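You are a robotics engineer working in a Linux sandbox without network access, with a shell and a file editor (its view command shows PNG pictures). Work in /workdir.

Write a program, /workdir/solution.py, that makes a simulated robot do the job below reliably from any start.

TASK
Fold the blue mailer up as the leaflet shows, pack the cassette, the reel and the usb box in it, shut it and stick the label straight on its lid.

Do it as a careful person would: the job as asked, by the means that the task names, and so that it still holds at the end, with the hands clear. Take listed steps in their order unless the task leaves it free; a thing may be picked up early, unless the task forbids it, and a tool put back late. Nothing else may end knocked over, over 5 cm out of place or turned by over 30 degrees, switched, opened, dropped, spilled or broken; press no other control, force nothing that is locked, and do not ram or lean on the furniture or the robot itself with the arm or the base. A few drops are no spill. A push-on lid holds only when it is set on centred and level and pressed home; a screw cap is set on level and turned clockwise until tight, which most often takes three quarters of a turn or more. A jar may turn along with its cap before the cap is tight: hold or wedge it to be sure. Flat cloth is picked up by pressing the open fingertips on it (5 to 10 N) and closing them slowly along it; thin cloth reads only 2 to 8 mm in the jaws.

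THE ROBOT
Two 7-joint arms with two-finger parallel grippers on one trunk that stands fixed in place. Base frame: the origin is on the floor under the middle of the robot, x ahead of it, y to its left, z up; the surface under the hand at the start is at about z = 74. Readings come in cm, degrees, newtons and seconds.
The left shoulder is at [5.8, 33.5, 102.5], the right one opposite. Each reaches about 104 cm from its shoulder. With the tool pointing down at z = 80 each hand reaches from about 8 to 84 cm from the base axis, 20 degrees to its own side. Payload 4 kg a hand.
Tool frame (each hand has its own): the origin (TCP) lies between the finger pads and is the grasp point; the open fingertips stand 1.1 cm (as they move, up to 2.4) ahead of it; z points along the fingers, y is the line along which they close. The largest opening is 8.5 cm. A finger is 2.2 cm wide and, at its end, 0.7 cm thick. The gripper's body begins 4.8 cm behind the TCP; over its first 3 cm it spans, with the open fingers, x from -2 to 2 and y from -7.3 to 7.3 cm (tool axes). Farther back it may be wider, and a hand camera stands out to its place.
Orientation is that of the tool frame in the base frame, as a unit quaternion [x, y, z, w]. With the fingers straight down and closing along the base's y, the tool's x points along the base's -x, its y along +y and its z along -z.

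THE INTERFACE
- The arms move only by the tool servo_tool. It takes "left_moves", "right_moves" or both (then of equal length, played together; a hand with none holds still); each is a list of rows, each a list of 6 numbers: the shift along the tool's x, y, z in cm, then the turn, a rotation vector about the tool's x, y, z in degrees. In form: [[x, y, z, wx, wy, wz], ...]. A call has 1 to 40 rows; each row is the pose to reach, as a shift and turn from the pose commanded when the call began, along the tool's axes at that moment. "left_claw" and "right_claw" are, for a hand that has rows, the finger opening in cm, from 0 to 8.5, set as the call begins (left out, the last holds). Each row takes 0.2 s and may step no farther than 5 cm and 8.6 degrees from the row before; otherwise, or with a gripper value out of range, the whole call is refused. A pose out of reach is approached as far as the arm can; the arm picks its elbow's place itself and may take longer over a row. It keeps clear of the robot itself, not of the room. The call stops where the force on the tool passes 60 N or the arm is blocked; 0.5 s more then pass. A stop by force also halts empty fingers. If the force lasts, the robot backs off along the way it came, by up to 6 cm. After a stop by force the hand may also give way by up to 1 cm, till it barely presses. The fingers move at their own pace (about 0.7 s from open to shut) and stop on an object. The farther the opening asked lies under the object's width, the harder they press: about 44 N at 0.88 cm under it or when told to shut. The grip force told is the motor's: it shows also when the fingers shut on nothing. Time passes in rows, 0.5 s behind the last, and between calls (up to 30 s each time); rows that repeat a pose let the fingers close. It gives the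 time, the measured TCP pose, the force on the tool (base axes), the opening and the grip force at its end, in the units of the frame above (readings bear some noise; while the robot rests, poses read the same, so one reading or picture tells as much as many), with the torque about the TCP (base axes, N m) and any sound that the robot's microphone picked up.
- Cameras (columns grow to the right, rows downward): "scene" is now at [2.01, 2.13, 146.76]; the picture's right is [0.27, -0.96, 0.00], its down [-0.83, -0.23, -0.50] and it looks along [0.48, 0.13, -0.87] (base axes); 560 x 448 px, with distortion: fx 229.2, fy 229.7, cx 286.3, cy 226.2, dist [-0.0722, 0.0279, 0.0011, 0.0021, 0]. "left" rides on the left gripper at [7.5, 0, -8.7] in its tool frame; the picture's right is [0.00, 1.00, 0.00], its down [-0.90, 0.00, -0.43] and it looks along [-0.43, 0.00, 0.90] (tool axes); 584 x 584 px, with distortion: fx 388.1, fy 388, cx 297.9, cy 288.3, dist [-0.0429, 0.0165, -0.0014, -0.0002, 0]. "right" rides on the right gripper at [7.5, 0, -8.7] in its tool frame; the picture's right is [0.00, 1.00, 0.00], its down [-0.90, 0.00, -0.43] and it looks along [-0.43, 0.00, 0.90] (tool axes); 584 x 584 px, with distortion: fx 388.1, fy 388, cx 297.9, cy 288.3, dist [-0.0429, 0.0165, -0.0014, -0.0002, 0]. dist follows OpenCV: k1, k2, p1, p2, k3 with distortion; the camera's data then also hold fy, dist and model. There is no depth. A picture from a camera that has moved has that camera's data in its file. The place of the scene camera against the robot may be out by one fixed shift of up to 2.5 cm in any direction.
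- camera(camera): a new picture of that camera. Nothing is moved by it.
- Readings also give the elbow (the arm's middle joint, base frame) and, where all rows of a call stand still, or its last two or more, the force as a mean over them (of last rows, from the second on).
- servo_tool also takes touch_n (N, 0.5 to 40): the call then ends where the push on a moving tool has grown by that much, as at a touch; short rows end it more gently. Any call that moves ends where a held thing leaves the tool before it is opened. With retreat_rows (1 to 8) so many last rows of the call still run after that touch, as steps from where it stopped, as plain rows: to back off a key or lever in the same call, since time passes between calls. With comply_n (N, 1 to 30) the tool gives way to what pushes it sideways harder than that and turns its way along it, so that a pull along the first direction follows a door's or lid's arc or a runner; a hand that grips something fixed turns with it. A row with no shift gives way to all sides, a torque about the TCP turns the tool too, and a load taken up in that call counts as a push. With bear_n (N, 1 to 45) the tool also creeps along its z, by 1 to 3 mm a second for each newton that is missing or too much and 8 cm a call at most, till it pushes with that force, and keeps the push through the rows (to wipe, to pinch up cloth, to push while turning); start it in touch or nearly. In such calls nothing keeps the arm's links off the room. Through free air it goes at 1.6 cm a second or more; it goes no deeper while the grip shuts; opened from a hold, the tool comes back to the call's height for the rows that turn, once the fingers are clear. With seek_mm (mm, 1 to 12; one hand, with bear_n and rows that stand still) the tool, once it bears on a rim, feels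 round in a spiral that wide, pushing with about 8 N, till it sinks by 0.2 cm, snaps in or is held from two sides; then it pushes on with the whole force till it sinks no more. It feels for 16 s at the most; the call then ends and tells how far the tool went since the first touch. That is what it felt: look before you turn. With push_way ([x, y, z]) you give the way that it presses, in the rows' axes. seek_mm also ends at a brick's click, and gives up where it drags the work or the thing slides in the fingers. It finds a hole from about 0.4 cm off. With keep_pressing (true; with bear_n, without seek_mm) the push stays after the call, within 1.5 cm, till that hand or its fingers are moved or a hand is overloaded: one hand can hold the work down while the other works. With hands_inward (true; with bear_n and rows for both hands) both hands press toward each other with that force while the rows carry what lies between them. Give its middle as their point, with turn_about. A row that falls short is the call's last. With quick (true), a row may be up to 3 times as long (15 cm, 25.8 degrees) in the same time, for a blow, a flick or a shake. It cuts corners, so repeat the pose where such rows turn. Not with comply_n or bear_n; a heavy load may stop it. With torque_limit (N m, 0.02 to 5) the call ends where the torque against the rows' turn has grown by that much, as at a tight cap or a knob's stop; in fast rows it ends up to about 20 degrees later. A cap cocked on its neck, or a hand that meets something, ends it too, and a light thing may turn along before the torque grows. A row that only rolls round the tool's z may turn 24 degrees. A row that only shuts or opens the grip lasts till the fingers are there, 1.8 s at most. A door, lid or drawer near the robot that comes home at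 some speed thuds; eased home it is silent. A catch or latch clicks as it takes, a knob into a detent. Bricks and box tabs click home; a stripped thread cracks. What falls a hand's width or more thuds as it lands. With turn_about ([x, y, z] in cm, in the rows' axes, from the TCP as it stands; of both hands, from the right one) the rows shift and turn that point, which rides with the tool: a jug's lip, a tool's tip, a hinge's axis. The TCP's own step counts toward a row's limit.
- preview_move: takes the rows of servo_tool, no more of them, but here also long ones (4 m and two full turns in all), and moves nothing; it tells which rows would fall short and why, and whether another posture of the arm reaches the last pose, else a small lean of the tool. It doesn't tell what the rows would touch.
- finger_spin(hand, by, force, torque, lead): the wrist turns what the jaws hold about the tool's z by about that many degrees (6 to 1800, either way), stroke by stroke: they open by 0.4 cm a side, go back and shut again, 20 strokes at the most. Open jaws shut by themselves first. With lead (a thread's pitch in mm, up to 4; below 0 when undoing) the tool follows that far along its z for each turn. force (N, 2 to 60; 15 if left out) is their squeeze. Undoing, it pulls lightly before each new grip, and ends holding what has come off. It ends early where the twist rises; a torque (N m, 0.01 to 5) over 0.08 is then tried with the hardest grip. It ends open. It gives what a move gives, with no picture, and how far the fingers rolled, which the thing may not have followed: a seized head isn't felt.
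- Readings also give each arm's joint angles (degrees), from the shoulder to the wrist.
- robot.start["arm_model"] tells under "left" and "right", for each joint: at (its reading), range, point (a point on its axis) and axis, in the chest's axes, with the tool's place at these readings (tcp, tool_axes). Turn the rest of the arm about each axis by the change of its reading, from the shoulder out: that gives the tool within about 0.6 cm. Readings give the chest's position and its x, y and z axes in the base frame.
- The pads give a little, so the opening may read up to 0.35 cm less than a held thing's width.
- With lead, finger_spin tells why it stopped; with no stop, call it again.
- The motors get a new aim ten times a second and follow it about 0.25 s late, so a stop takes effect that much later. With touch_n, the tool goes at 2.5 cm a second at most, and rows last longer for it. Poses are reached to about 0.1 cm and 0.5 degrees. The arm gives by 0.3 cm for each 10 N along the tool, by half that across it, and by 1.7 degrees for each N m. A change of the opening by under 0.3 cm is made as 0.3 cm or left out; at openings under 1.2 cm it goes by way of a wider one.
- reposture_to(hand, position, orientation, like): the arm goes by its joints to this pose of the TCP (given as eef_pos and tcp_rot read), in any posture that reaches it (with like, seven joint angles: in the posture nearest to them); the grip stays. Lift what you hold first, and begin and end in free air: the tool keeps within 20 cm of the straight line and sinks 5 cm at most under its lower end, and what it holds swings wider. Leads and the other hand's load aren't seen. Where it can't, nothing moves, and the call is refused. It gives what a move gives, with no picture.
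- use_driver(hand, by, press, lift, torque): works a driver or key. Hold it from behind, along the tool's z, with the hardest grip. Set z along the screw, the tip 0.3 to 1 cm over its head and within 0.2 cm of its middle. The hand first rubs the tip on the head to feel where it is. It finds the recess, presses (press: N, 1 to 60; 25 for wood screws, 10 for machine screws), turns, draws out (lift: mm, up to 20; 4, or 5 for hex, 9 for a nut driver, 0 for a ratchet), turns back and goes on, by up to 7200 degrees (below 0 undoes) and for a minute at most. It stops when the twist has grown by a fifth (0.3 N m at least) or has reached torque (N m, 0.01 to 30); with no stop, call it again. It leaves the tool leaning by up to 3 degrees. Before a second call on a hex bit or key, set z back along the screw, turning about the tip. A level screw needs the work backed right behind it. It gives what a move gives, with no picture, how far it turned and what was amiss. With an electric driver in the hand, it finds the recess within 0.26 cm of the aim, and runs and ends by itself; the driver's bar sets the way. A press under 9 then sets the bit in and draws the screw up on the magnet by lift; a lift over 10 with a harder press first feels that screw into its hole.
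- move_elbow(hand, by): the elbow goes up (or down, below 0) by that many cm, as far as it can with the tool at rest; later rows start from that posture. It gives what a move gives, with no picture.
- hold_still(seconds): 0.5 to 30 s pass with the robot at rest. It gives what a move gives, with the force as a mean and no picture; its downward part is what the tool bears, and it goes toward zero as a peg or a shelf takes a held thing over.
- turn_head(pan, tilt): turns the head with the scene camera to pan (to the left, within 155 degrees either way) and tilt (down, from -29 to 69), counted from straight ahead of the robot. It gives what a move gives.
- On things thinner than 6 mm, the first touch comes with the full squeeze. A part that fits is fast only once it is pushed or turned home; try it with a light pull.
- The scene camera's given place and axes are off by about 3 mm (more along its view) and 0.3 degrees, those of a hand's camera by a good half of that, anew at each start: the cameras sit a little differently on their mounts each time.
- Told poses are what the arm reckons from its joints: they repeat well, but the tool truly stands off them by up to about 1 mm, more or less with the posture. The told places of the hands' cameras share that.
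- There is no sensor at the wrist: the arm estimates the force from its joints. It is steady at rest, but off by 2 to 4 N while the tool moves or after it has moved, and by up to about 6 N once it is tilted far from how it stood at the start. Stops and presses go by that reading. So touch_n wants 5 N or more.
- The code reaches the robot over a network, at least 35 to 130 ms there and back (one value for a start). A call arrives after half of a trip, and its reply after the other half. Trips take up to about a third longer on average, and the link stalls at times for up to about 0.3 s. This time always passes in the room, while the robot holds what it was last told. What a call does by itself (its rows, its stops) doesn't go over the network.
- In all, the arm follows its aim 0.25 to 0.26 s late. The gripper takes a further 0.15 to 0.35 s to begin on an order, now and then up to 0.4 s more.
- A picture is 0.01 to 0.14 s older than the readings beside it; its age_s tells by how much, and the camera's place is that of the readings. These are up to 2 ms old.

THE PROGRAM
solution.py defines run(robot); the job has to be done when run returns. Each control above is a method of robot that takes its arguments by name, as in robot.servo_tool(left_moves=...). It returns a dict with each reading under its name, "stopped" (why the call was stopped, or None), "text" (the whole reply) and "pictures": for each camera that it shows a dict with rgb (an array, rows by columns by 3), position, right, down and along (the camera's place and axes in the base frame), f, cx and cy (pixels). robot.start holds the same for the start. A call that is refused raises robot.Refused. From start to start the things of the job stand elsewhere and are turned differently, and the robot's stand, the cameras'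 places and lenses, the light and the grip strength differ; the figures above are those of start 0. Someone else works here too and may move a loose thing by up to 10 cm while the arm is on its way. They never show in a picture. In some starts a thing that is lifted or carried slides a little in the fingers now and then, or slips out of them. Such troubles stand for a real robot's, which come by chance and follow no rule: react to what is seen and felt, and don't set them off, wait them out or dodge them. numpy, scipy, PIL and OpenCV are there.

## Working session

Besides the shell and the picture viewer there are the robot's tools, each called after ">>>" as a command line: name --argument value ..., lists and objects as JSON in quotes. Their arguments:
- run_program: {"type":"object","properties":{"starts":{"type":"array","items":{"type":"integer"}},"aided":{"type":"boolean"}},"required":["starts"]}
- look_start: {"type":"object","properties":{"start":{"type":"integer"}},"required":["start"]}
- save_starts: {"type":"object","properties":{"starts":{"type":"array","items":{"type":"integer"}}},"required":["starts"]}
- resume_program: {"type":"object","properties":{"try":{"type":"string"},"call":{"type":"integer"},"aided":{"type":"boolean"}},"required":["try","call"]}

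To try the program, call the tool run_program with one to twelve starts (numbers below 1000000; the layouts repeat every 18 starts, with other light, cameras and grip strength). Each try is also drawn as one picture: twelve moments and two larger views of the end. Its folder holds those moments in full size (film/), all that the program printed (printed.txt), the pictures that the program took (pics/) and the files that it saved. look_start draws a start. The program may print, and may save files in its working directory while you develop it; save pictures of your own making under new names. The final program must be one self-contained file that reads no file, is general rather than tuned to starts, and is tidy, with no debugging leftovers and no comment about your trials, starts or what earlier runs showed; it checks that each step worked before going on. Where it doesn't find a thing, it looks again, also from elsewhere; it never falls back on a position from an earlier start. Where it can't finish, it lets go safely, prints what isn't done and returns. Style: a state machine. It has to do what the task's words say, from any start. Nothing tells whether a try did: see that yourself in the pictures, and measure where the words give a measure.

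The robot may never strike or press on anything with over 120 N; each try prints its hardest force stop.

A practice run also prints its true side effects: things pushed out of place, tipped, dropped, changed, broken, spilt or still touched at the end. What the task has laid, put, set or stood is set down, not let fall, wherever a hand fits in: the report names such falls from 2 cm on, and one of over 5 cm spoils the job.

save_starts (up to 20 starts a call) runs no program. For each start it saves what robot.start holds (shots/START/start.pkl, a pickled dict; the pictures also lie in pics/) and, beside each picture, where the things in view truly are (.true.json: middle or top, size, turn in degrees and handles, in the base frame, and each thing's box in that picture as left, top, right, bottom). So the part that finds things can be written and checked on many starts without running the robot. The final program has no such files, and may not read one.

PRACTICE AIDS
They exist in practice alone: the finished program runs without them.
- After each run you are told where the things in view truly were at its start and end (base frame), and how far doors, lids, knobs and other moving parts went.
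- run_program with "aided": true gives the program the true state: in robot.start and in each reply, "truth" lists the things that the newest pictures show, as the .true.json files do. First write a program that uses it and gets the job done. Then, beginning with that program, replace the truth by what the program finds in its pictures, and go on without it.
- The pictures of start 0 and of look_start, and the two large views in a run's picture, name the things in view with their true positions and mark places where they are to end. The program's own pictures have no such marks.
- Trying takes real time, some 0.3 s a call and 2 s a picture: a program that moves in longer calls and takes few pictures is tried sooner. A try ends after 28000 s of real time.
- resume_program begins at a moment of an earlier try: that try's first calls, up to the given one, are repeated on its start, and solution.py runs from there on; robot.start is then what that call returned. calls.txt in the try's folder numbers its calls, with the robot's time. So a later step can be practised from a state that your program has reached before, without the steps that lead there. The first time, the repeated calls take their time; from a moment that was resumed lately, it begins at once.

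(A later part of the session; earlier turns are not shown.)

```bash
cd /workdir/src; cat a_base.py b_hands.py c_mailer.py g_body.py
```

```text
import math
import re
from collections import Counter

import numpy as np
import cv2
from scipy.spatial.transform import Rotation as Rot

TABLE = 74.0
SIDE = {'left': -1, 'right': 1}
CAM_AT = np.array([7.5, 0, -8.7])
CAM_AXES = np.array([[0, 1, 0], [-0.9023, 0, -0.4311], [-0.4311, 0, 0.9023]]).T
UP = np.array([0, 0, 1.0])
JOINT_STIFFNESS = np.array([115e3] * 4 + [60e3] * 3)
TOOL_GIVE = np.diag([0.015, 0.015, 0.03])


class Failed(Exception):
    """A step that did not work."""


def vec(*v):
    return np.array(v, float)


def unit(v):
    v = np.asarray(v, float)
    return v / np.linalg.norm(v)


def wrap(a, about=0.0, period=360.0):
    return (a - about + period / 2) % period - period / 2 + about


def turn(axis, deg):
    return cv2.Rodrigues(np.asarray(axis, float) * math.radians(deg))[0]


def heading(deg):
    return vec(math.cos(math.radians(deg)), math.sin(math.radians(deg)), 0)


def tool(lean_x, lean_y, camera):
    """Tool axes: the wrist leans toward +x and +y by these degrees, the camera stands at that heading."""
    return turn((-lean_y, lean_x, 0), 1) @ turn(UP, camera) @ np.diag([1.0, -1, -1])


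def facing(way, camera):
    """Tool axes with the fingers along this way and the camera on that side."""
    z = unit(way)
    x = unit(camera - (camera @ z) * z)
    return np.array([x, np.cross(z, x), z]).T


def untool(R, hand):
    """The arguments of tool() for these axes, with the heading in the range that this wrist can turn through."""
    up = -R[:, 2]
    size = math.hypot(up[0], up[1])
    lean = up[:2] / max(size, 1e-9) * math.degrees(math.atan2(size, up[2]))
    x = turn((-lean[1], lean[0], 0), -1) @ R[:, 0]
    return vec(*lean, wrap(math.degrees(math.atan2(x[1], x[0])), 60 * SIDE[hand]))


def tip_length(opening):
    """How far the fingertips stand ahead of the TCP."""
    return math.sqrt(5.715 ** 2 - (opening / 2 - 0.53) ** 2) - 3.3


def corner(R, way, opening=0.0):
    """The point of the fingertips, in tool axes, that lies farthest along a direction."""
    d = np.clip(8 * R.T @ way, -1, 1)
    return vec(1.1 * d[0], (opening / 2 + 0.7) * d[1], tip_length(opening))


def ramp(x, xs, ys):
    return float(np.interp(x, xs, ys))


def other(hand):
    return 'left' if hand == 'right' else 'right'


def gripper_balls(pose, opening):
    """Balls (x, y, z, radius) that cover a gripper with its camera, some 0.6 cm too large."""
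    w = opening / 2
    finger = (w + 0.4, 1.4, 1.4), (w + 0.5, -0.3, 1.6), (w + 1.3, -2.4, 2.2), (w / 2 + 2.8, -4.6, 2.6), (3.8 + 0.28 * w, -7.4, 3)
    shape = np.array([(0, s * y, z, r) for s in (-1, 1) for y, z, r in finger] + [(0, 0, z, 4.8) for z in range(-9, -30, -4)]
                     + [(8.3, 0, -9.7, 2.8), (5, 2, -15, 4), (5, -2, -15, 4)])
    return np.c_[shape[:, :3] @ pose[1].T + pose[0], shape[:, 3]]


def arm_span(hand, pose):
    """From the wrist's centre to the shoulder, with the tool at this pose."""
    return vec(5.8, -33.5 * SIDE[hand], 102.5) - pose[0] + 31 * pose[1][:, 2]


def twist(hand, span, camera):
    """How far the camera's heading lies from the way that the arm points, toward the end of the wrist's range at 180."""
    return SIDE[hand] * (camera - np.degrees(np.arctan2(-span[1], -span[0])))


def steepness(span):
    """How steeply the upper arm has to rise, with the elbow up. Near upright the shoulder's joints wind up."""
    size = np.linalg.norm(span)
    return math.degrees(math.acos(min(1, (size ** 2 + 778) / (84 * size))) - math.asin(span[2] / size))


def in_reach(hand, pose):
    """The pose, leaning about its fingertips by as little as the arm needs to get there."""
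    p, R = pose
    tip = p + 2 * R[:, 2]
    for _ in range(120):
        span = arm_span(hand, (p, R))
        size = np.linalg.norm(span)
        if 25.5 < size < 72.2 and steepness(span) < 80:
            break
        R = turn(unit(np.cross(span, R[:, 2])), math.copysign(0.3, size - 65)) @ R
        p = tip - 2 * R[:, 2]
    return p, R


def viewing(hand, target, distance, lean, camera):
    """A pose in reach in which the hand's camera has the target in the part of its picture that the fingers leave free."""
    lean, camera = vec(*lean), wrap(camera, 60 * SIDE[hand])
    for _ in range(80):
        R = tool(*lean, camera)
        p = target - R @ (CAM_AT + distance * vec(-0.26, 0, 0.966))
        span = arm_span(hand, (p, R))
        size = np.linalg.norm(span)
        if not 30 < size < 69 or steepness(span) > 76:
            lean += unit(span[:2]) * np.sign(size - 65)
        elif twist(hand, span, camera) > 165:
            camera -= 2 * SIDE[hand]
        else:
            break
    return p, R


class Hands:
    """Moves the arms along poses (position, axes) given in the base frame."""

    def __init__(self, robot):
        self.robot = robot
        self.last = dict(robot.start)
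        self.aim = {h: self.pose(h) for h in SIDE}
        self.claw = {h: self.opening(h) for h in SIDE}
        self.carrying, self.heard = False, ''

    def pose(self, hand):
        return vec(*self.last[hand + '_eef_pos']), Rot.from_quat(self.last[hand + '_tcp_rot']).as_matrix()

    def force(self, hand):
        return vec(*self.last[hand + '_wrist_force'])

    def opening(self, hand):
        return self.last[hand + '_gripper_width']

    def grips(self, hand):
        """Whether something keeps the fingers from closing as far as they were told."""
        return self.opening(hand) > self.claw[hand] + 0.15

    def lag(self, hand):
        return self.pose(hand)[0] - self.aim[hand][0]

    def softness(self, hand):
        """The matrix that takes a force on the fingertips to how far they give."""
        model = self.robot.start['arm_model'][hand]
        R, t, points, axes = np.eye(3), np.zeros(3), [], []
        for now, then, point, axis in zip(self.last[hand + '_joint angles'], model['at'], model['point'], model['axis']):
            points.append(R @ point + t)
            axes.append(R @ axis)
            E = turn(unit(axis), now - then)
            R, t = R @ E, t + R @ (point - E @ point)
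        J = np.cross(axes, R @ model['tcp'] + t - np.array(points)).T
        axes = self.aim[hand][1]
        return J @ np.diag(1 / JOINT_STIFFNESS) @ J.T + axes @ TOOL_GIVE @ axes.T

    def load(self, hand):
        """The force on the tool, told from how far it stands off its aim."""
        return np.linalg.solve(self.softness(hand), self.lag(hand))

    def pushing(self, hand, pose, force):
        """The aim that makes the tool, stopped at this pose, push with this force."""
        return pose[0] + self.softness(hand) @ force, pose[1]

    def rows(self, hand, poses, step):
        """Steps through the poses, turning by lean and heading so that the wrist keeps within its range."""
        out = [self.aim[hand]]
        for p1, R1 in poses:
            (p0, R0), n = out[-1], 1
            a0, a1 = untool(R0, hand), untool(R1, hand)
            while True:
                leg = out[-1:] + [in_reach(hand, (p0 + (p1 - p0) * k / n, tool(*(a0 + (a1 - a0) * k / n)))) for k in range(1, n + 1)]
                worst = max(max(np.linalg.norm(q - p) / min(step, 4.8), np.linalg.norm(cv2.Rodrigues(R.T @ S)[0]) / 0.14) for (p, R), (q, S) in zip(leg, leg[1:]))
                if worst < 1.001 and n >= abs(a1[2] - a0[2]) / 8 or n > 150:
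                    break
                n = max(n + 1, math.ceil(n * min(worst, 3) - 0.01))
            out += leg[1:]
        return out[1:]

    def move(self, paths, claws=None, step=4.0, rest=0, retry=True, **how):
        """Runs each hand through its poses; returns why it stopped early, or None."""
        rows = {h: self.rows(h, poses, step) for h, poses in paths.items()}
        n = max(map(len, rows.values())) + rest
        rows = {h: r + r[-1:] * (n - len(r)) for h, r in rows.items()}
        claws = {h: float(w) for h, w in (claws or {}).items() if w is not None}
        self.claw.update(claws)
        while n:
            size = min(n, 40)
            for h, r in rows.items():
                for k in range(1, size):
                    if np.trace(self.aim[h][1].T @ r[k][1]) < -0.8:
                        size = k
                        break
            args = {}
            for h, r in rows.items():
                p0, R0 = self.aim[h]
                args[h + '_moves'] = [[*map(float, R0.T @ (p - p0)), *map(float, Rot.from_matrix(R0.T @ R).as_rotvec(degrees=True))]
                                      for p, R in r[:size]]
            self.last.update(self.robot.servo_tool(**args, **{h + '_claw': w for h, w in claws.items()}, **how))
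            self.heard += ' '.join(re.findall('heard.*', self.last['text']))
            why = self.last['stopped'] or ('out of reach' if 'out of reach' in self.last['text'] else None)
            if why:
                slid = not self.carrying and re.search(r'row (\d+).*held thing left', why)
                cramped = retry and re.search(r"row (\d+): the arm would meet the robot's body", self.last['text'])
                for h in rows if cramped else ():
                    self.last.update(self.robot.move_elbow(hand=h, by=20))
                aims, self.aim = self.aim, {h: self.pose(h) for h in SIDE}
                if not (slid or cramped):
                    return why
                left = {h: rows[h][int((slid or cramped)[1]) - 1:] if h in rows else [aims[h]] for h in SIDE}
                return self.move(left, step=step, retry=not cramped, **how)
            for h in rows:
                self.aim[h], rows[h] = rows[h][size - 1], rows[h][size:]
            n, claws = n - size, {}
        return None

    def go(self, hand, *poses, claw=None, **how):
        why = self.move({hand: poses}, {hand: claw}, **how)
        if why:
            raise Failed(f'the {hand} hand was stopped: {why}')

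    def both(self, left, right, claws=(None, None), **how):
        why = self.move({'left': left, 'right': right}, dict(zip(SIDE, claws)), **how)
        if why:
            raise Failed(f'the hands were stopped: {why}')

    def press(self, hand, pose, way, force):
        """Pushes on what the fingertips meet at about this pose, feeding on till the force is there. Returns where they stand."""
        p, R = self.pushing(hand, pose, force * way)
        for _ in range(4):
            self.go(hand, (p, R), step=0.7, rest=1)
            short = force + self.load(hand) @ way
            if short < 2:
                break
            p, R = self.pushing(hand, (p, R), (short + 1) * way)
        return self.pose(hand)[0]

    def settle(self):
        """With the hands at rest in free air: takes them to be aimed where they stand."""
        self.aim = {h: self.pose(h) if np.linalg.norm(self.lag(h)) > 0.25 else self.aim[h] for h in SIDE}

    def wound(self, hand):
        shoulder, lift = self.last[hand + '_joint angles'][:2]
        return abs(shoulder) > 110 or lift < -15

    def raised(self, hand, height):
        """The present aim, moved straight up to at least this height over the table."""
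        p, R = self.aim[hand]
        return vec(p[0], p[1], max(p[2], TABLE + height)), R

    def reposture(self, hand, pose, joints):
        """Takes the arm to a pose, by its joints if they stand far from these."""
        if abs(vec(*self.last[hand + '_joint angles']) - joints).max() > 60:
            self.last.update(self.robot.reposture_to(hand=hand, position=pose[0].tolist(), orientation=Rot.from_matrix(pose[1]).as_quat().tolist(), like=joints))
            self.aim[hand] = self.pose(hand)
        self.go(hand, pose)

    def turn_head(self, pan):
        self.last.update(self.robot.turn_head(pan=pan, tilt=58))

    def wait(self, seconds):
        self.last.update(self.robot.hold_still(seconds=seconds))

    def balls(self, hand):
        """Balls (x, y, z, radius) that cover the gripper and the arm."""
        p, R = self.pose(hand)
        arm = np.linspace(p - 31 * R[:, 2], vec(*self.last[hand + '_elbow']), 9)
        return np.vstack([gripper_balls((p, R), self.opening(hand)), np.c_[arm, np.full(9, 7.0)]])

    def picture(self, camera):
        self.last.update(self.robot.camera(camera=camera))
        return self.last['pictures'][camera]


CARD = 0.3


def mailer_panels():
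    """The blank as name: (parent, point on the crease, its axis, outline). X runs along the box, Y toward the lid."""
    def strip(x, y0, y1):
        return [(-x, y0), (x, y0), (x, y1), (-x, y1)]
    tuck = [(7.8, 23.06), (7.8, 26.6), (7.5, 27.75), (6.65, 28.6), (5.5, 28.9)]
    panels = {'base': (None, (0, 5.65), (-1, 0), strip(9.32, -5.65, 5.65)),
              'front': ('base', (0, -5.65), (-1, 0), strip(9.1, -12.12, -5.65)),
              'back': ('base', (0, 5.65), (1, 0), strip(9.1, 5.65, 12.14)),
              'lid': ('back', (0, 12.14), (1, 0), strip(8.18, 12.14, 23.06)),
              'tuck': ('lid', (0, 23.06), (1, 0), tuck + [(-x, y) for x, y in tuck[::-1]])}
    ear = [(9.0, 6.0), (14.2, 6.0), (14.2, 10.35), (11.7, 11.75), (9.0, 11.9)]
    sides = {'outer': ('base', [(9.32, -5.8), (15.83, -5.8), (15.83, 5.8), (9.32, 5.8)]),
             'top': ('outer', [(15.83, -5.35), (16.5, -5.35), (16.5, 5.35), (15.83, 5.35)]),
             'inner': ('top', [(16.5, -5.33), (22.7, -5.05), (22.7, 5.05), (16.5, 5.33)]),
             'back ear': ('back', ear),
             'front ear': ('front', [(x, -y) for x, y in ear]),
             'wing': ('lid', [(8.18, 12.3), (9.6, 12.7), (11.0, 13.65), (12.4, 15.1), (13.75, 17.05), (13.75, 20.4), (8.18, 22.35)])}
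    for hand, s in SIDE.items():
        for name, (parent, outline) in sides.items():
            panels[f'{hand} {name}'] = (f'{hand} {parent}' if parent in sides else parent, (s * outline[0][0], 0), (0, -s),
                                        [(s * x, y) for x, y in outline])
    return {name: (parent, vec(*at, CARD / 2), vec(*axis, 0), np.array(outline, float))
            for name, (parent, at, axis, outline) in panels.items()}


PANELS = mailer_panels()


class Mailer:
    """Where the mailer lies and how far each crease is folded."""

    def __init__(self, x, y, yaw, folds=None):
        self.x, self.y, self.yaw = x, y, yaw
        self.folds = {name: 0.0 for name in PANELS}
        self.folds.update(folds or {})
        self.known = None

    def folded(self, folds):
        return Mailer(self.x, self.y, self.yaw, {**self.folds, **folds})

    def frames(self):
        """For each panel, the axes and origin that take a point of the flat blank to where the panel now has it."""
        if self.known is None:
            done = {None: (turn(UP, self.yaw), vec(self.x, self.y, TABLE))}
            for name, (parent, at, axis, _) in PANELS.items():
                (R0, t0), R = done[parent], turn(axis, self.folds[name])
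                done[name] = R0 @ R, t0 + R0 @ (at - R @ at)
            self.known = tuple(map(np.array, zip(*list(done.values())[1:])))
        return self.known

    def frame(self, panel='base'):
        return tuple(part[list(PANELS).index(panel)] for part in self.frames())

    def point(self, x, y, z=0.0, panel='base'):
        R, t = self.frame(panel)
        return R @ vec(x, y, z) + t

    def tool(self, lean_x, lean_y, camera=-90):
        return turn(UP, self.yaw) @ tool(lean_x, lean_y, camera)

    def tip_at(self, x, y, z, R, opening=0.0):
        """The pose with the lowest point of the fingertips at this place of the mailer's frame."""
        return self.point(x, y, z) - R @ corner(R, -UP, opening), R

    def way(self, x, y, z=0.0):
        return turn(UP, self.yaw) @ vec(x, y, z)

    def face_push(self, panel, x, y, R, gap=0.0, tip=None):
        """The pose in which the fingertips touch the panel's outer face at this point of the blank."""
        if tip is None:
            tip = corner(R, self.frame(panel)[0][:, 2])
        return self.point(x, y, -gap, panel) - R @ tip, R

    def edge_push(self, panel, x, y, along, R, overlap, gap=0.0, opening=0.0):
        """The pose in which the panel's edge lies on the side of the shut fingers, this far up from their tips.

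        Where the tips would then pass through the panel, they touch its face instead."""
        P = self.frame(panel)[0]
        edge, inward, z = self.point(x, y, 0, panel), P[:, 2], R[:, 2]
        outward = P @ vec(along[1], -along[0], 0)
        toward = unit(np.cross(P @ vec(*along, 0), z))
        toward *= np.sign(toward @ (inward - outward))
        depth = z @ inward
        if depth > 0:
            z, toward = unit(z - depth * inward), inward
        p = edge + overlap * z - gap * toward - R @ corner(R, toward, opening)
        sunk = TABLE - 0.05 - (p + R @ corner(R, -UP, opening))[2]
        return p + max(sunk, 0) / R[2, 2] * R[:, 2], R


HOME = {hand: (vec(46, -35 * s, TABLE + 30), tool(0, 0, 130 * s)) for hand, s in SIDE.items()}
HOME_JOINTS = [-10, 15, -15, 88, 4, 77, 130]
PACKING = {'usb box': (-2.2, 0), 'cassette': (1.8, 0), 'reel': (1.6, 1)}


class Worker:
    """What the robot knows of the work, and the looks and small moves that the steps share."""

    def __init__(self, robot):
        self.hands = Hands(robot)
        self.trims = {camera: np.zeros(7) for camera in TRIM_SPREAD}
        self.mailer = self.table = self.places = self.scene = self.held = self.skew = None
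        self.items, self.parked, self.packed = {}, set(), []
        self.expected, self.fixed = {}, set()

    def view(self, camera):
        b = self.hands
        return View(camera, b.picture(camera), np.vstack([b.balls(hand) for hand in SIDE if hand != camera]), self.trims)

    def go_home(self):
        b = self.hands
        b.both(*[[b.raised(hand, 24)] for hand in SIDE], (0, 0))
        for hand in SIDE:
            b.reposture(hand, HOME[hand], HOME_JOINTS)
        b.settle()

    def look(self):
        """Both hands stand back, and the mailer is found again, with the folds that the step was expected to change."""
        b, M = self.hands, self.mailer
        if any(map(b.wound, SIDE)):
            self.go_home()
        flat = M.folded(self.expected).folds['back'] < 45
        poses = [viewing(hand, M.point(0, 5 * flat, 4), 36, (-4, -38 * s), 142 * s) for hand, s in SIDE.items()]
        b.both([poses[0]], [poses[1]], (0, 0), rest=1)
        b.settle()
        self.mailer = find_mailer([self.view(camera) for camera in self.trims], M, self.expected, self.fixed).folded({'base': 0})
        self.expected = {}

    def find_items(self):
        """Looks for the items that are not yet packed: from the head, then at each spot from the right hand; if need be, once more."""
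        b, wanted, fits = self.hands, set(ITEMS) - set(self.packed), []
        self.go_home()
        self.scene = self.view('scene')
        tops = lambda view, least: [spot + (view.eye - spot) * (1, 1, 0) / 80 + ITEM_HEIGHT * UP for spot in self.table.spots(view, self.mailer, least)]
        spots = tops(self.scene, 0.4) + [middle for middle, _ in self.items.values()]
        for again in False, True:
            for top in spots:
                if all(np.linalg.norm(top - middle) > 3.5 or score < 0.2 for score, _, middle, _ in fits):
                    pose = viewing('right', top, 30, (-11, 5), 150 - 40 * again)
                    b.go('right', b.raised('right', 26), (vec(*pose[0][:2], TABLE + 26), pose[1]), pose, rest=1)
                    views = [self.scene, self.view('right')]
                    for name in wanted:
                        middle, yaw, score = fit_item(views, name, top, 2.8)
                        fits.append((score, name, middle, yaw))
            b.go('right', b.raised('right', 26))
            self.items = {}
            for score, name, middle, yaw in sorted(fits, key=lambda fit: -fit[0]):
                if score > 0.14 and name not in self.items and all(np.linalg.norm(middle - m) > 3.5 for m, _ in self.items.values()):
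                    self.items[name] = middle, yaw
            if again or len(self.items) == len(wanted):
                return
            self.go_home()
            b.turn_head(-22)
            spots = tops(self.view('scene'), 0.2)
            b.turn_head(3)

    def in_box(self, name):
        """Whether the right hand's camera, from above, sees the item in the tray."""
        b, M = self.hands, self.mailer
        pose = viewing('right', M.point(0, 0), 30, (-14, 0), 180)
        b.go('right', b.raised('right', 26), self.beside(pose, 24), pose, rest=1)
        view = self.view('right')
        b.go('right', self.beside(pose, 24))
        return max(fit_item([view], name, M.point(x, 0, CARD + k * ITEM_HEIGHT), 2.8)[2] for x in (-3, 3) for k in (1, 2)) > 0.2

    def solids(self, but, box=None):
        """What the right hand has to miss when it takes an item: now, or with the box standing so."""
        M = box or self.mailer
        solids = [(vec(self.table.far + 5, 0, TABLE), 0, vec(5, 200, 11.5))]
        solids += [(middle, yaw, vec(*ITEMS[name].max(0), 0)) for name, (middle, yaw) in self.items.items() if name != but]
        if box or M.folds['back'] > 45:
            solids += [(M.point(0, 0), M.yaw, vec(9.5, 5.8, 6.7)), (M.point(0, 7, 12), M.yaw, vec(13.8, 1.5, 5.5)), (M.point(0, 8, 20), M.yaw, vec(8, 1.5, 3.5))]
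        return solids

    def beside(self, pose, height):
        """A pose at this height from which the right hand passes the standing box and the fence."""
        M, (p, R) = self.mailer, pose
        x, y, _ = (p - M.point(0, 0)) @ M.frame()[0]
        p = M.point(max(x, 23), y) if M.folds['back'] > 45 else p
        p = vec(min(p[0], self.table.far - 11), p[1], TABLE + height + 2.4)
        return p, turn(UP, min(0, 160 - twist('right', arm_span('right', (p, R)), untool(R, 'right')[2]))) @ R

    def take(self, name):
        """Checks that the item still lies where it did, and grips it. Returns the grasp's pitch and extra height."""
        b, width = self.hands, item_width(name)
        for looked in False, True:
            middle, yaw = self.items[name]
            grasp = best_grasp(name, middle, yaw, self.solids(name))
            if not grasp:
                raise Failed(f'the {name} lies out of the fingers\' reach')
            p, R = holding(middle, *grasp, name)
            if not looked:
                high = vec(*p[:2], TABLE + 26), R
                b.go('right', self.beside(b.aim['right'], 20), self.beside(high, 20), (p - 12 * R[:, 2], R), claw=width + 1.8, rest=1)
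                view = self.view('right')
                middle, yaw, _ = fit_item([self.scene, view], name, middle, 0.9)
                if fit_slab([view], ITEMS[name], ITEM_HEIGHT, middle, 0.3, [yaw])[2] < 0.1:
                    self.items = {}
                    raise Failed(f'the {name} is no longer where it was')
                self.items[name] = middle, yaw
        b.go('right', (p - 10 * R[:, 2], R), (p - 3 * R[:, 2], R))
        self.items.pop(name)
        b.go('right', (p, R), touch_n=12, step=1, rest=1)
        b.go('right', (p, R), claw=width - 0.5, rest=6)
        if not b.grips('right') or b.opening('right') > width + 0.45:
            raise Failed(f'the fingers did not get the {name}')
        self.held, b.carrying = (name, (p, R)), True
        return grasp[1], 3 * abs(R[2, 1])

    def set_down(self, pose, slack=100.0):
        """Lowers the held item to this pose, or till it bears on something no higher than the slack, and opens the fingers."""
        b, name = self.hands, self.held[0]
        b.move({'right': [pose]}, touch_n=10, step=0.7, rest=1)
        if not b.grips('right'):
            raise Failed(f'the {name} slipped out of the fingers')
        if b.aim['right'][0][2] - pose[0][2] > slack:
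            raise Failed(f'the {name} met something on its way down')
        self.held, b.carrying = None, False
        b.go('right', b.aim['right'], claw=item_width(name) + 0.8, rest=4)

    def hold(self, hand, x, y, R, force=22, brace=(0, 0), via=()):
        """Presses the shut fingers on the card at this place of the mailer's frame."""
        b, M = self.hands, self.mailer
        on = M.tip_at(x, y, CARD, R)
        b.go(hand, *via, M.tip_at(x, y, 0.9, R), on, b.pushing(hand, on, -force / 2 * UP), b.pushing(hand, on, M.way(*brace, -force)), rest=1)

    def hold_tray(self, hand):
        M, s = self.mailer, SIDE[hand]
        R = M.tool(13 * s, -1, -90 - 45 * s)
        self.hold(hand, 2.8 * s, 0.3, R, via=[M.tip_at(5 * s, -3, 15, R), M.tip_at(3 * s, -0.7, 9, R), M.tip_at(2.8 * s, 0.1, 4, R)])

    def let_go(self, hand, *via):
        p, R = self.hands.pose(hand)
        self.hands.go(hand, (p, R), (p + 1.5 * UP, R), *via)

    def leave_tray(self, hand):
        M, s, R = self.mailer, SIDE[hand], self.hands.aim[hand][1]
        self.let_go(hand, M.tip_at(3 * s, -0.7, 9, R), M.tip_at(6 * s, -3, 14, R), M.tip_at(14 * s, -4, 16, R))

    def floor(self, hand):
        """How much higher than reckoned the upright fingers, which press lightly, have met the table."""
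        b = self.hands
        return float(np.clip(b.pose(hand)[0][2] - tip_length(0) - TABLE, -0.15, 0.15)) if b.load(hand)[2] > 2 else 0.0

    def pry(self, hand, edge, inward, force, angles):
        """Pushes the fingertips against a card's edge on the table and lifts it by friction along edge(angle)."""
        b = self.hands
        p, R = edge(0)
        b.go(hand, (p - 1.5 * inward + 1.5 * UP, R), (p - inward + 0.3 * UP, R), (p - inward - 0.22 * UP, R), rest=2)
        base = (self.floor(hand) - 0.05) * UP
        at = b.press(hand, b.pushing(hand, (p + base, R), -3 * UP), inward, force)
        shift = (at - p) * (1, 1, 0) + base + b.softness(hand) @ (force * inward)
        b.go(hand, *[(edge(a)[0] + shift + min(a / 60, 0.12) * inward, R) for a in angles], rest=4)

    def wall_grip(self, hand, mailer, height=3.2):
        R = mailer.tool(0, -14)
        return mailer.point(8.98 * SIDE[hand], -2.4, height) - R[:, 2] * tip_length(1), R

    def grip_wall(self, hand):
        b, M = self.hands, self.mailer
        p, R = self.wall_grip(hand, M, 9)
        b.go(hand, (p + M.way(6 * SIDE[hand], -3, 3), R), (p, R), self.wall_grip(hand, M), claw=3.2, rest=1)
        b.go(hand, b.aim[hand], claw=0.3, rest=5)
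        if not 0.5 < b.opening(hand) < 1.6:
            raise Failed(f'the {hand} hand did not get the side wall')

    def leave_wall(self, hand):
        b = self.hands
        p, R = b.aim[hand]
        b.go(hand, (p, R), claw=3, rest=2)
        b.go(hand, (p - 6 * R[:, 2], R), (p - 6 * R[:, 2] + self.mailer.way(10 * SIDE[hand], -2, 4), R))

    def off_place(self, goal, slack):
        M = self.mailer
        return max(abs(M.x - goal.x), abs(M.y - goal.y), abs(wrap(M.yaw - goal.yaw)) / 4) > slack

    def shift(self, hand, goal):
        """Takes the tray to the goal by a finished side wall."""
        b = self.hands
        self.grip_wall(hand)
        b.go(hand, self.wall_grip(hand, goal, 3.25), step=1.5, rest=1)
        self.mailer = goal
        self.leave_wall(hand)
        self.look()

    def back_off(self):
        """After a trouble: puts a held item back, frees both hands and lifts them clear."""
        b = self.hands
        b.aim = {hand: b.pose(hand) for hand in SIDE}
        if self.held and b.grips('right'):
            (p, R), now = self.held[1], b.raised('right', 12)
            b.move({'right': [now, self.beside(now, 9.6), self.beside((p, R), 4), (p + 3.5 * UP, R)]}, step=3)
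            self.set_down((p - UP, R))
        self.held, b.carrying = None, False
        order = sorted(SIDE, key=lambda hand: b.force(hand)[2])
        for hand in order:
            if b.grips(hand):
                b.move({hand: [b.aim[hand]]}, {hand: min(8.5, b.opening(hand) + 1.5)}, rest=4)
            p, R = b.aim[hand]
            if p[2] < TABLE + 22:
                b.move({hand: [(p - 7 * R[:, 2], R)]}, step=2)
        for hand in 2 * order:
            p, R = b.raised(hand, 26)
            b.move({hand: [(p, R)]})
            p, R = b.aim[hand]
            b.move({hand: [(vec(max(p[0], 42), -SIDE[hand] * max(-SIDE[hand] * p[1], 12), p[2]), R)]}, touch_n=15)
```

```bash
cd /workdir/src; cat x_hook.py dev.sh mk.sh; cat ../dev/roll1.py 2>/dev/null || cat dev/roll1.py; ls /workdir /workdir/runs | head -120 | tr '\n' ' '
```

```text
# ---- development hook: logs, truth comparison, resume
import pickle, zlib, base64, sys, time, traceback
OPT = dict(override=False, stop=None, resume=None, fails=2, watch=())
NAMES = {'back wall': 'back', 'front wall': 'front', 'tuck flap': 'tuck'}
for _h in SIDE:
    NAMES.update({f'{_h} outer wall': f'{_h} outer', f'{_h} wall top': f'{_h} top', f'{_h} inner wall': f'{_h} inner', f'{_h} lid wing': f'{_h} wing'})
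PIV = {'back': (0, 5.65), 'front': (0, -5.65), 'left outer': (-9.32, 0), 'right outer': (9.32, 0)}
def short(n): return ''.join(w[0] for w in n.split()).upper() if ' ' in n else n
def true_mailer(T, old):
    m = T['blue mailer']; src = [(0, 0)]; dst = [m['centre'][:2]]
    for n, q in PIV.items():
        if n in T: src.append(q); dst.append(T[n]['pivot'][:2])
    src = np.array(src, float); dst = np.array(dst, float)
    s = src - src.mean(0); d = dst - dst.mean(0); a0 = math.radians(m['yaw'])
    a = math.degrees(math.atan2((s[:, 0] * d[:, 1] - s[:, 1] * d[:, 0]).sum() + 60 * math.sin(a0), (s * d).sum() + 60 * math.cos(a0)))
    c = dst.mean(0) - turn(UP, a)[:2, :2] @ src.mean(0)
    return Mailer(c[0], c[1], wrap(a, old.yaw), {**old.folds, **{n: t['now'] for n, t in T.items() if n in PANELS and 'now' in t}})
class Spy:
    def __init__(s, robot, first):
        s.robot, s.start, s.Refused, s.n, s.servo, s.T, s.when, s.lines, s.t, s.job = robot, robot.start, robot.Refused, first, first, {}, {}, [], 0, None
    def log(s, *a): s.lines.append(' '.join(map(str, a)))
    def fresh(s, since): return {k: v for k, v in s.T.items() if s.when[k] >= since}
    def __getattr__(s, name):
        def call(**k):
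            f = sys._getframe(1); chain = []
            while f:
                if f.f_code.co_name in Job.__dict__ or f.f_code.co_name in Worker.__dict__: chain.append(f'{f.f_code.co_name}:{f.f_lineno}')
                f = f.f_back
            s.n += 1
            try: r = getattr(s.robot, name)(**k)
            except s.Refused as e: s.log(' ', s.n, name, 'REFUSED', e); raise
            was = dict(s.T)
            for t in r.get('truth') or []:
                n = t['name'].replace('blue mailer ', ''); n = NAMES.get(n, n); s.T[n] = t; s.when[n] = s.n
            if name != 'camera' and 'left_eef_pos' in r:
                s.servo, s.t = s.n, r['time_s']; j = lambda v, d=0: ','.join(f'{x:.{d}f}' for x in v)
                hs = [h for h in SIDE if h + '_moves' in k or np.linalg.norm(r[h + '_wrist_force']) > 8 or k.get('hand') == h]
                ch = ' '.join(f"{short(n)}={t['now']:.{int(n in OPT['watch'])}f}" for n, t in s.T.items() if 'now' in t and n in was and abs(t['now'] - was[n]['now']) > (0.25 if n in OPT['watch'] else 1.5))
                ch += ''.join(f" {short(n)}@{j(t['centre'], 1)},{t.get('yaw')}t{t.get('tilt')}" for n, t in s.T.items() if n not in PANELS and 'centre' in t and n in was
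                              and (np.linalg.norm(vec(*t['centre']) - was[n]['centre']) > 0.25 or abs(t.get('yaw', 0) - was[n].get('yaw', 0)) > 1.5))
                s.log(' ', s.n, f'{s.t:.0f}s', '<'.join(chain[:2]), ' '.join(f"{h[0]}[{j(r[h + '_eef_pos'], 1)}]F[{j(r[h + '_wrist_force'])}]w{r[h + '_gripper_width']:.2f}g{r[h + '_grip_force']:.0f}" + (f"T[{j(r[h + '_torque'], 2)}]" if OPT['watch'] else '') for h in hs),
                      '|', ch, r['stopped'] or '', ' '.join(re.findall('heard.*|.*out of reach.*', r['text']))[:150])
                s.joints.append((s.n, r['left_joint angles'], r['right_joint angles']))
            return r
        return call
real_run = run
def run(robot):
    res = OPT['resume'] and pickle.loads(zlib.decompress(base64.b64decode(OPT['resume'])))
    spy = Spy(robot, res['call'] if res else 0); spy.joints = []; spy.fails = 0; looks, states, G = [], [], globals()
    view0, find0, init0, items0 = Worker.view, G['find_mailer'], Worker.__init__, Worker.find_items
    def init(self, robot):
        init0(self, robot); spy.job = self
    def view(self, camera):
        v = view0(self, camera); v.call = spy.n; looks.append(dict(kind='view', call=spy.n, camera=camera, balls=v.balls, trims={k: t.copy() for k, t in self.trims.items()}, by=sys._getframe(1).f_code.co_name, T=spy.fresh(spy.n))); return v
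    def find(views, before, changed, fixed):
        t0 = time.process_time(); err = None
        try: M = find0(views, before, changed, fixed)
        except Failed as e: M, err = before.folded(changed), e
        T = spy.fresh(views[0].call); pack = lambda m: (m.x, m.y, m.yaw, dict(m.folds))
        rec = dict(kind='look', calls=[v.call for v in views], guess=pack(before), changed=dict(changed), fixed=set(fixed), found=pack(M), T=T, state=states[-1]['state'] if states else None); looks.append(rec)
        line = f'LOOK {views[0].call} {M.x:.1f},{M.y:.1f},{M.yaw:.1f} ' + ' '.join(f'{short(n)}={a:.0f}' for n, a in M.folds.items() if abs(a) > 0.6 and n not in fixed) + f' cpu{time.process_time() - t0:.1f} {err or ""}'
        if 'blue mailer' in T:
            W = true_mailer(T, M); rec['true'] = pack(W)
            bad = {n: W.folds[n] - M.folds[n] for n in PANELS if abs(W.folds[n] - M.folds[n]) > 2.5 and n not in fixed}
            line += f' || off {W.x - M.x:.2f},{W.y - M.y:.2f},{W.yaw - M.yaw:.1f} ' + ' '.join(f'{short(n)}{d:+.0f}' for n, d in bad.items())
            if err or max(abs(W.x - M.x), abs(W.y - M.y), abs(W.yaw - M.yaw) / 4) > 0.4 or any(abs(d) > 10 for d in bad.values()):
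                line += ' BAD'
                if OPT['override']: M, err = W, None
        spy.log(line)
        if err: raise err
        return M
    def find_items(self):
        n0 = spy.n; items0(self); T = spy.fresh(n0)
        spy.log('ITEMS', *[f"{short(n)}:{m[0]:.1f},{m[1]:.1f},{a:.0f}" + (f"(off {T[n]['centre'][0] - m[0]:.1f},{T[n]['centre'][1] - m[1]:.1f},{wrap(T[n]['yaw'] - a, 0, 180) * (n != 'reel'):.0f})" if n in T else '') for n, (m, a) in self.items.items()])
    Worker.__init__, Worker.view, G['find_mailer'], Worker.find_items = init, view, find, find_items
    def save():
        open('log.txt', 'w').write('\n'.join(spy.lines) + '\n'); pickle.dump(dict(looks=looks, states=states, joints=spy.joints, T=spy.T), open('dev.pkl', 'wb'))
    def traced(name, fn):
        def step(self, *args):
            if res and not states:
                self.trims.update(res['trims']); self.mailer = Mailer(*res['mailer']); self.table = Table.__new__(Table); self.table.__dict__.update(pickle.loads(zlib.decompress(res['table'])))
                self.places = self.table.places(); self.__dict__.update(res['rest']); states.append(res)
                self.scene = self.view('scene') if res['state'][0] in ('arrange', 'pack') else None
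                return (getattr(self, res['state'][0]), *res['state'][1:])
            M = self.mailer; raw = args; args = tuple(a for a in args if isinstance(a, str))
            states.append(dict(call=spy.servo, state=(name, *args), trims={k: t.copy() for k, t in self.trims.items()}, mailer=M and (M.x, M.y, M.yaw, dict(M.folds)), table=self.table and zlib.compress(pickle.dumps(self.table.__dict__)),
                               rest=pickle.loads(pickle.dumps({k: v for k, v in self.__dict__.items() if k not in ('hands', 'trims', 'mailer', 'table', 'places', 'scene')}))))
            spy.log('STATE', len(states) - 1, name, *args, f'call {spy.servo} t {spy.t:.0f}'); save()
            if OPT['stop'] and ' '.join((name, *args)).startswith(OPT['stop']): return None
            try: return fn(self, *raw)
            except (Failed, robot.Refused) as e:
                spy.log('FAILED', e); spy.fails += 1
                if spy.fails > OPT['fails']: print(e); return None
                raise
        step.__doc__ = fn.__doc__; step.__name__ = name
        return step
    for name, fn in list(Job.__dict__.items()):
        if callable(fn) and fn.__doc__ and fn.__doc__[0].islower(): setattr(Job, name, traced(name, fn))
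    try: real_run(spy)
    except Exception: spy.log(traceback.format_exc()); print(traceback.format_exc()[-400:])
    finally: save()
#!/bin/sh
# usage: dev.sh "override=True, stop='pack'" [run folder, state index]   builds solution.py with the hook
cd /workdir/src && python3 - "$@" <<'P'
import sys,pickle,zlib,base64
s=f'OPT.update({sys.argv[1]})\n'
if len(sys.argv)>2:
    st=pickle.load(open(f'/workdir/runs/{sys.argv[2]}/dev.pkl','rb'))['states'][int(sys.argv[3])]
    s+=f"OPT['resume'] = {base64.b64encode(zlib.compress(pickle.dumps(st))).decode()!r}\n"; print('resume at call',st['call'],st['state'])
open('x_opt.py','w').write(s)
P
./mk.sh x_hook.py x_opt.py
#!/bin/sh
# usage: mk.sh [dev file...]  (joined after the program)
cd /workdir/src && cat a_base.py b_hands.py c_mailer.py d_sight.py e_table.py f_plan.py g_body.py h_job.py "$@" > ../solution.py && python3 -m py_compile ../solution.py
import re,sys,glob
for d in sorted(glob.glob(f'/workdir/runs/{sys.argv[1]}*')):
    L=open(d+'/log.txt').read().split('\n'); val={}; cur=None; out=[]
    for l in L:
        for k,v in re.findall(r' ([RL][OTI])=(-?[\d.]+)',l.split('|')[1] if '|' in l and not l.startswith('LOOK') else ''): val[k]=float(v)
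        if l.startswith('STATE'):
            cur=None
            if 'roll_side' in l: cur=[l.split()[3][0].upper()]; out.append(cur)
        elif cur and re.search(r'\ds roll_side:',l):
            s=cur[0]; m=re.search(s.lower()+r'\[[^]]*,([\d.]+)\]F\[[^]]*,(-?\d+)\]w([\d.]+)',l)
            if m: cur.append(f"{val.get(s+'T',0):.0f}/{val.get(s+'I',0):.0f}"+(f'@{m[2]}' if int(m[2])>17 else '')+'!'*('click' in l))
    out=[o for o in out if len(o)>3]
    for o in out[:int(sys.argv[2])]: print(d.split('start')[1],o[0],*[x for i,x in enumerate(o[2:-2]) if x!=o[i+1]][:19])
/workdir: NOTES.md __pycache__ dev pics runs shots solution.py src src_047 start0  /workdir/runs: 002_start8 003_start6 004_start9 005_start9 006_start9 007_start9 008_start9 009_start9 010_start9 011_start6 012_start9 013_start9 014_start9 015_start9 016_start27 016_start45 016_start9 017_start9 018_start9 019_start9 020_start6 021_start6 022_start6 023_start6 024_start6 025_start6 026_start6 027_start6 028_start6 029_start6 030_start6 031_start6 032_start6 033_start6 034_start6 035_start6 036_start6 037_start6 038_start6 039_start6 040_start6 041_start6 042_start6 043_start6 044_start6 045_start18 045_start19 045_start20 045_start21 045_start22 045_start23 045_start24 045_start25 045_start26 045_start27 045_start28 045_start29 046_start6 047_start30 047_start32 047_start37 047_start40 047_start42 047_start45 048_start48 048_start49 048_start50 048_start51 048_start52 048_start53 048_start56 048_start62 049_start51 050_start51 051_start51 052_start51 053_start51 054_start51 055_start51 056_start51 057_start51 058_start42 061_start48 061_start49 061_start50 061_start51 061_start52 061_start53 061_start56 061_start61 061_start62 061_start64 
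```

```bash
cd /workdir; python3 dev/roll1.py 061 2
```

```text
48 R 13/36 23/40 36/44 48/44 64/44 74/51 78/63 82/76 70/108 70/110 70/110@19 70/110 70/110@28 70/110 70/110@33 70/110 70/110@33
48 L 15/38 26/41 36/44 49/44 64/44 80/44 96/44 98/57 92/72 82/86 80/100 80/100! 88/92@18
49 R 15/35 25/40 38/42 53/42 68/42 81/43 97/43 97/57 91/73 76/95 71/109 77/102 90/90@25!
49 L 15/38 15/40 25/40 35/46 48/48 60/48 77/48 94/48 98/57 90/74 78/92 71/109 75/104 88/92@20!
50 R 13/37 22/41 32/48 46/48 58/50 71/54 77/65 77/79 77/90 71/103 71/110 71/110@23 71/110 71/110@29 71/111 68/107 72/103@36 69/111 69/107
50 R 43/67 32/94 32/99 54/92 62/97 64/104 67/109 69/111 69/107 71/104@27 69/111 67/107 71/103@33 69/111 67/108 71/104@40 69/111 67/108 72/103@40
51 R 14/37 24/40 36/43 50/43 66/43 76/50 80/64 77/81 78/91 69/110 69/110@27 69/110 69/110@36 69/110 69/110@44 69/111 69/106 72/103@40
51 R 44/67 20/106 52/92 61/96 65/105 65/107 69/111 69/107 71/104@26 69/111 69/107 71/104@34 69/111 68/107 71/104@40 69/111 67/108 71/104@40
52 R 15/37 26/40 37/44 49/44 64/44 72/54 77/65 77/82 77/92 76/95 70/110 70/110@26 70/111 70/106 71/103@32 69/111 69/106 72/103@40 69/111
52 R 45/68 30/99 53/92 62/98 65/103 65/106 69/111 69/106 71/104@25 69/111 69/107 71/103@34 69/111 68/107 71/103@40 69/111 69/107 71/103@38
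53 R 10/40 15/48 17/64 17/78 17/93 17/111 17/127 17/138 26/135 39/129 56/123 51/123 66/108@27 60/119 55/119 71/104@31 65/115 59/115 71/103@37
53 R 16/108 42/102 50/106 53/117 53/119 58/121 58/117 71/104@23 68/112 63/112 71/104@32 67/113 58/118 71/105@37 69/111 63/111 71/104@39
56 R 16/36 26/39 36/46 49/46 64/46 73/52 79/64 83/77 74/95 72/102 72/109 86/93@20!
56 L 13/38 22/42 35/45 49/46 64/46 80/46 97/46 97/59 92/71 77/102 89/90@21!
61 R 14/37 25/41 37/42 52/42 66/46 73/54 78/66 78/83 78/92 75/96 73/107 88/92@23!
61 L 13/39 23/43 34/47 45/52 56/52 72/52 89/52 98/59 94/69 88/77 85/82@20 78/92 74/98@18 70/110 75/104 92/89@25!
62 R 8/43 8/45 13/53 15/65 15/81 15/98 15/114 15/130 15/139 30/133 40/129 52/125 50/123 62/112@20 60/120 54/120 71/104@30 64/116 56/118
62 R 13/110 36/107 43/115 46/122 48/124 58/121 54/120 68/106@25 64/116 54/120 71/104@31 69/112 62/112 72/102@36 68/112 62/112 71/103@35
64 R 14/36 24/41 35/44 48/47 64/47 76/52 80/64 77/80 79/90 76/96 71/109 87/92@20!
64 L 13/38 13/40 24/43 35/43 47/49 62/49 77/49 94/49 98/56 90/74 83/85 73/107 77/103 88/91@21!
```

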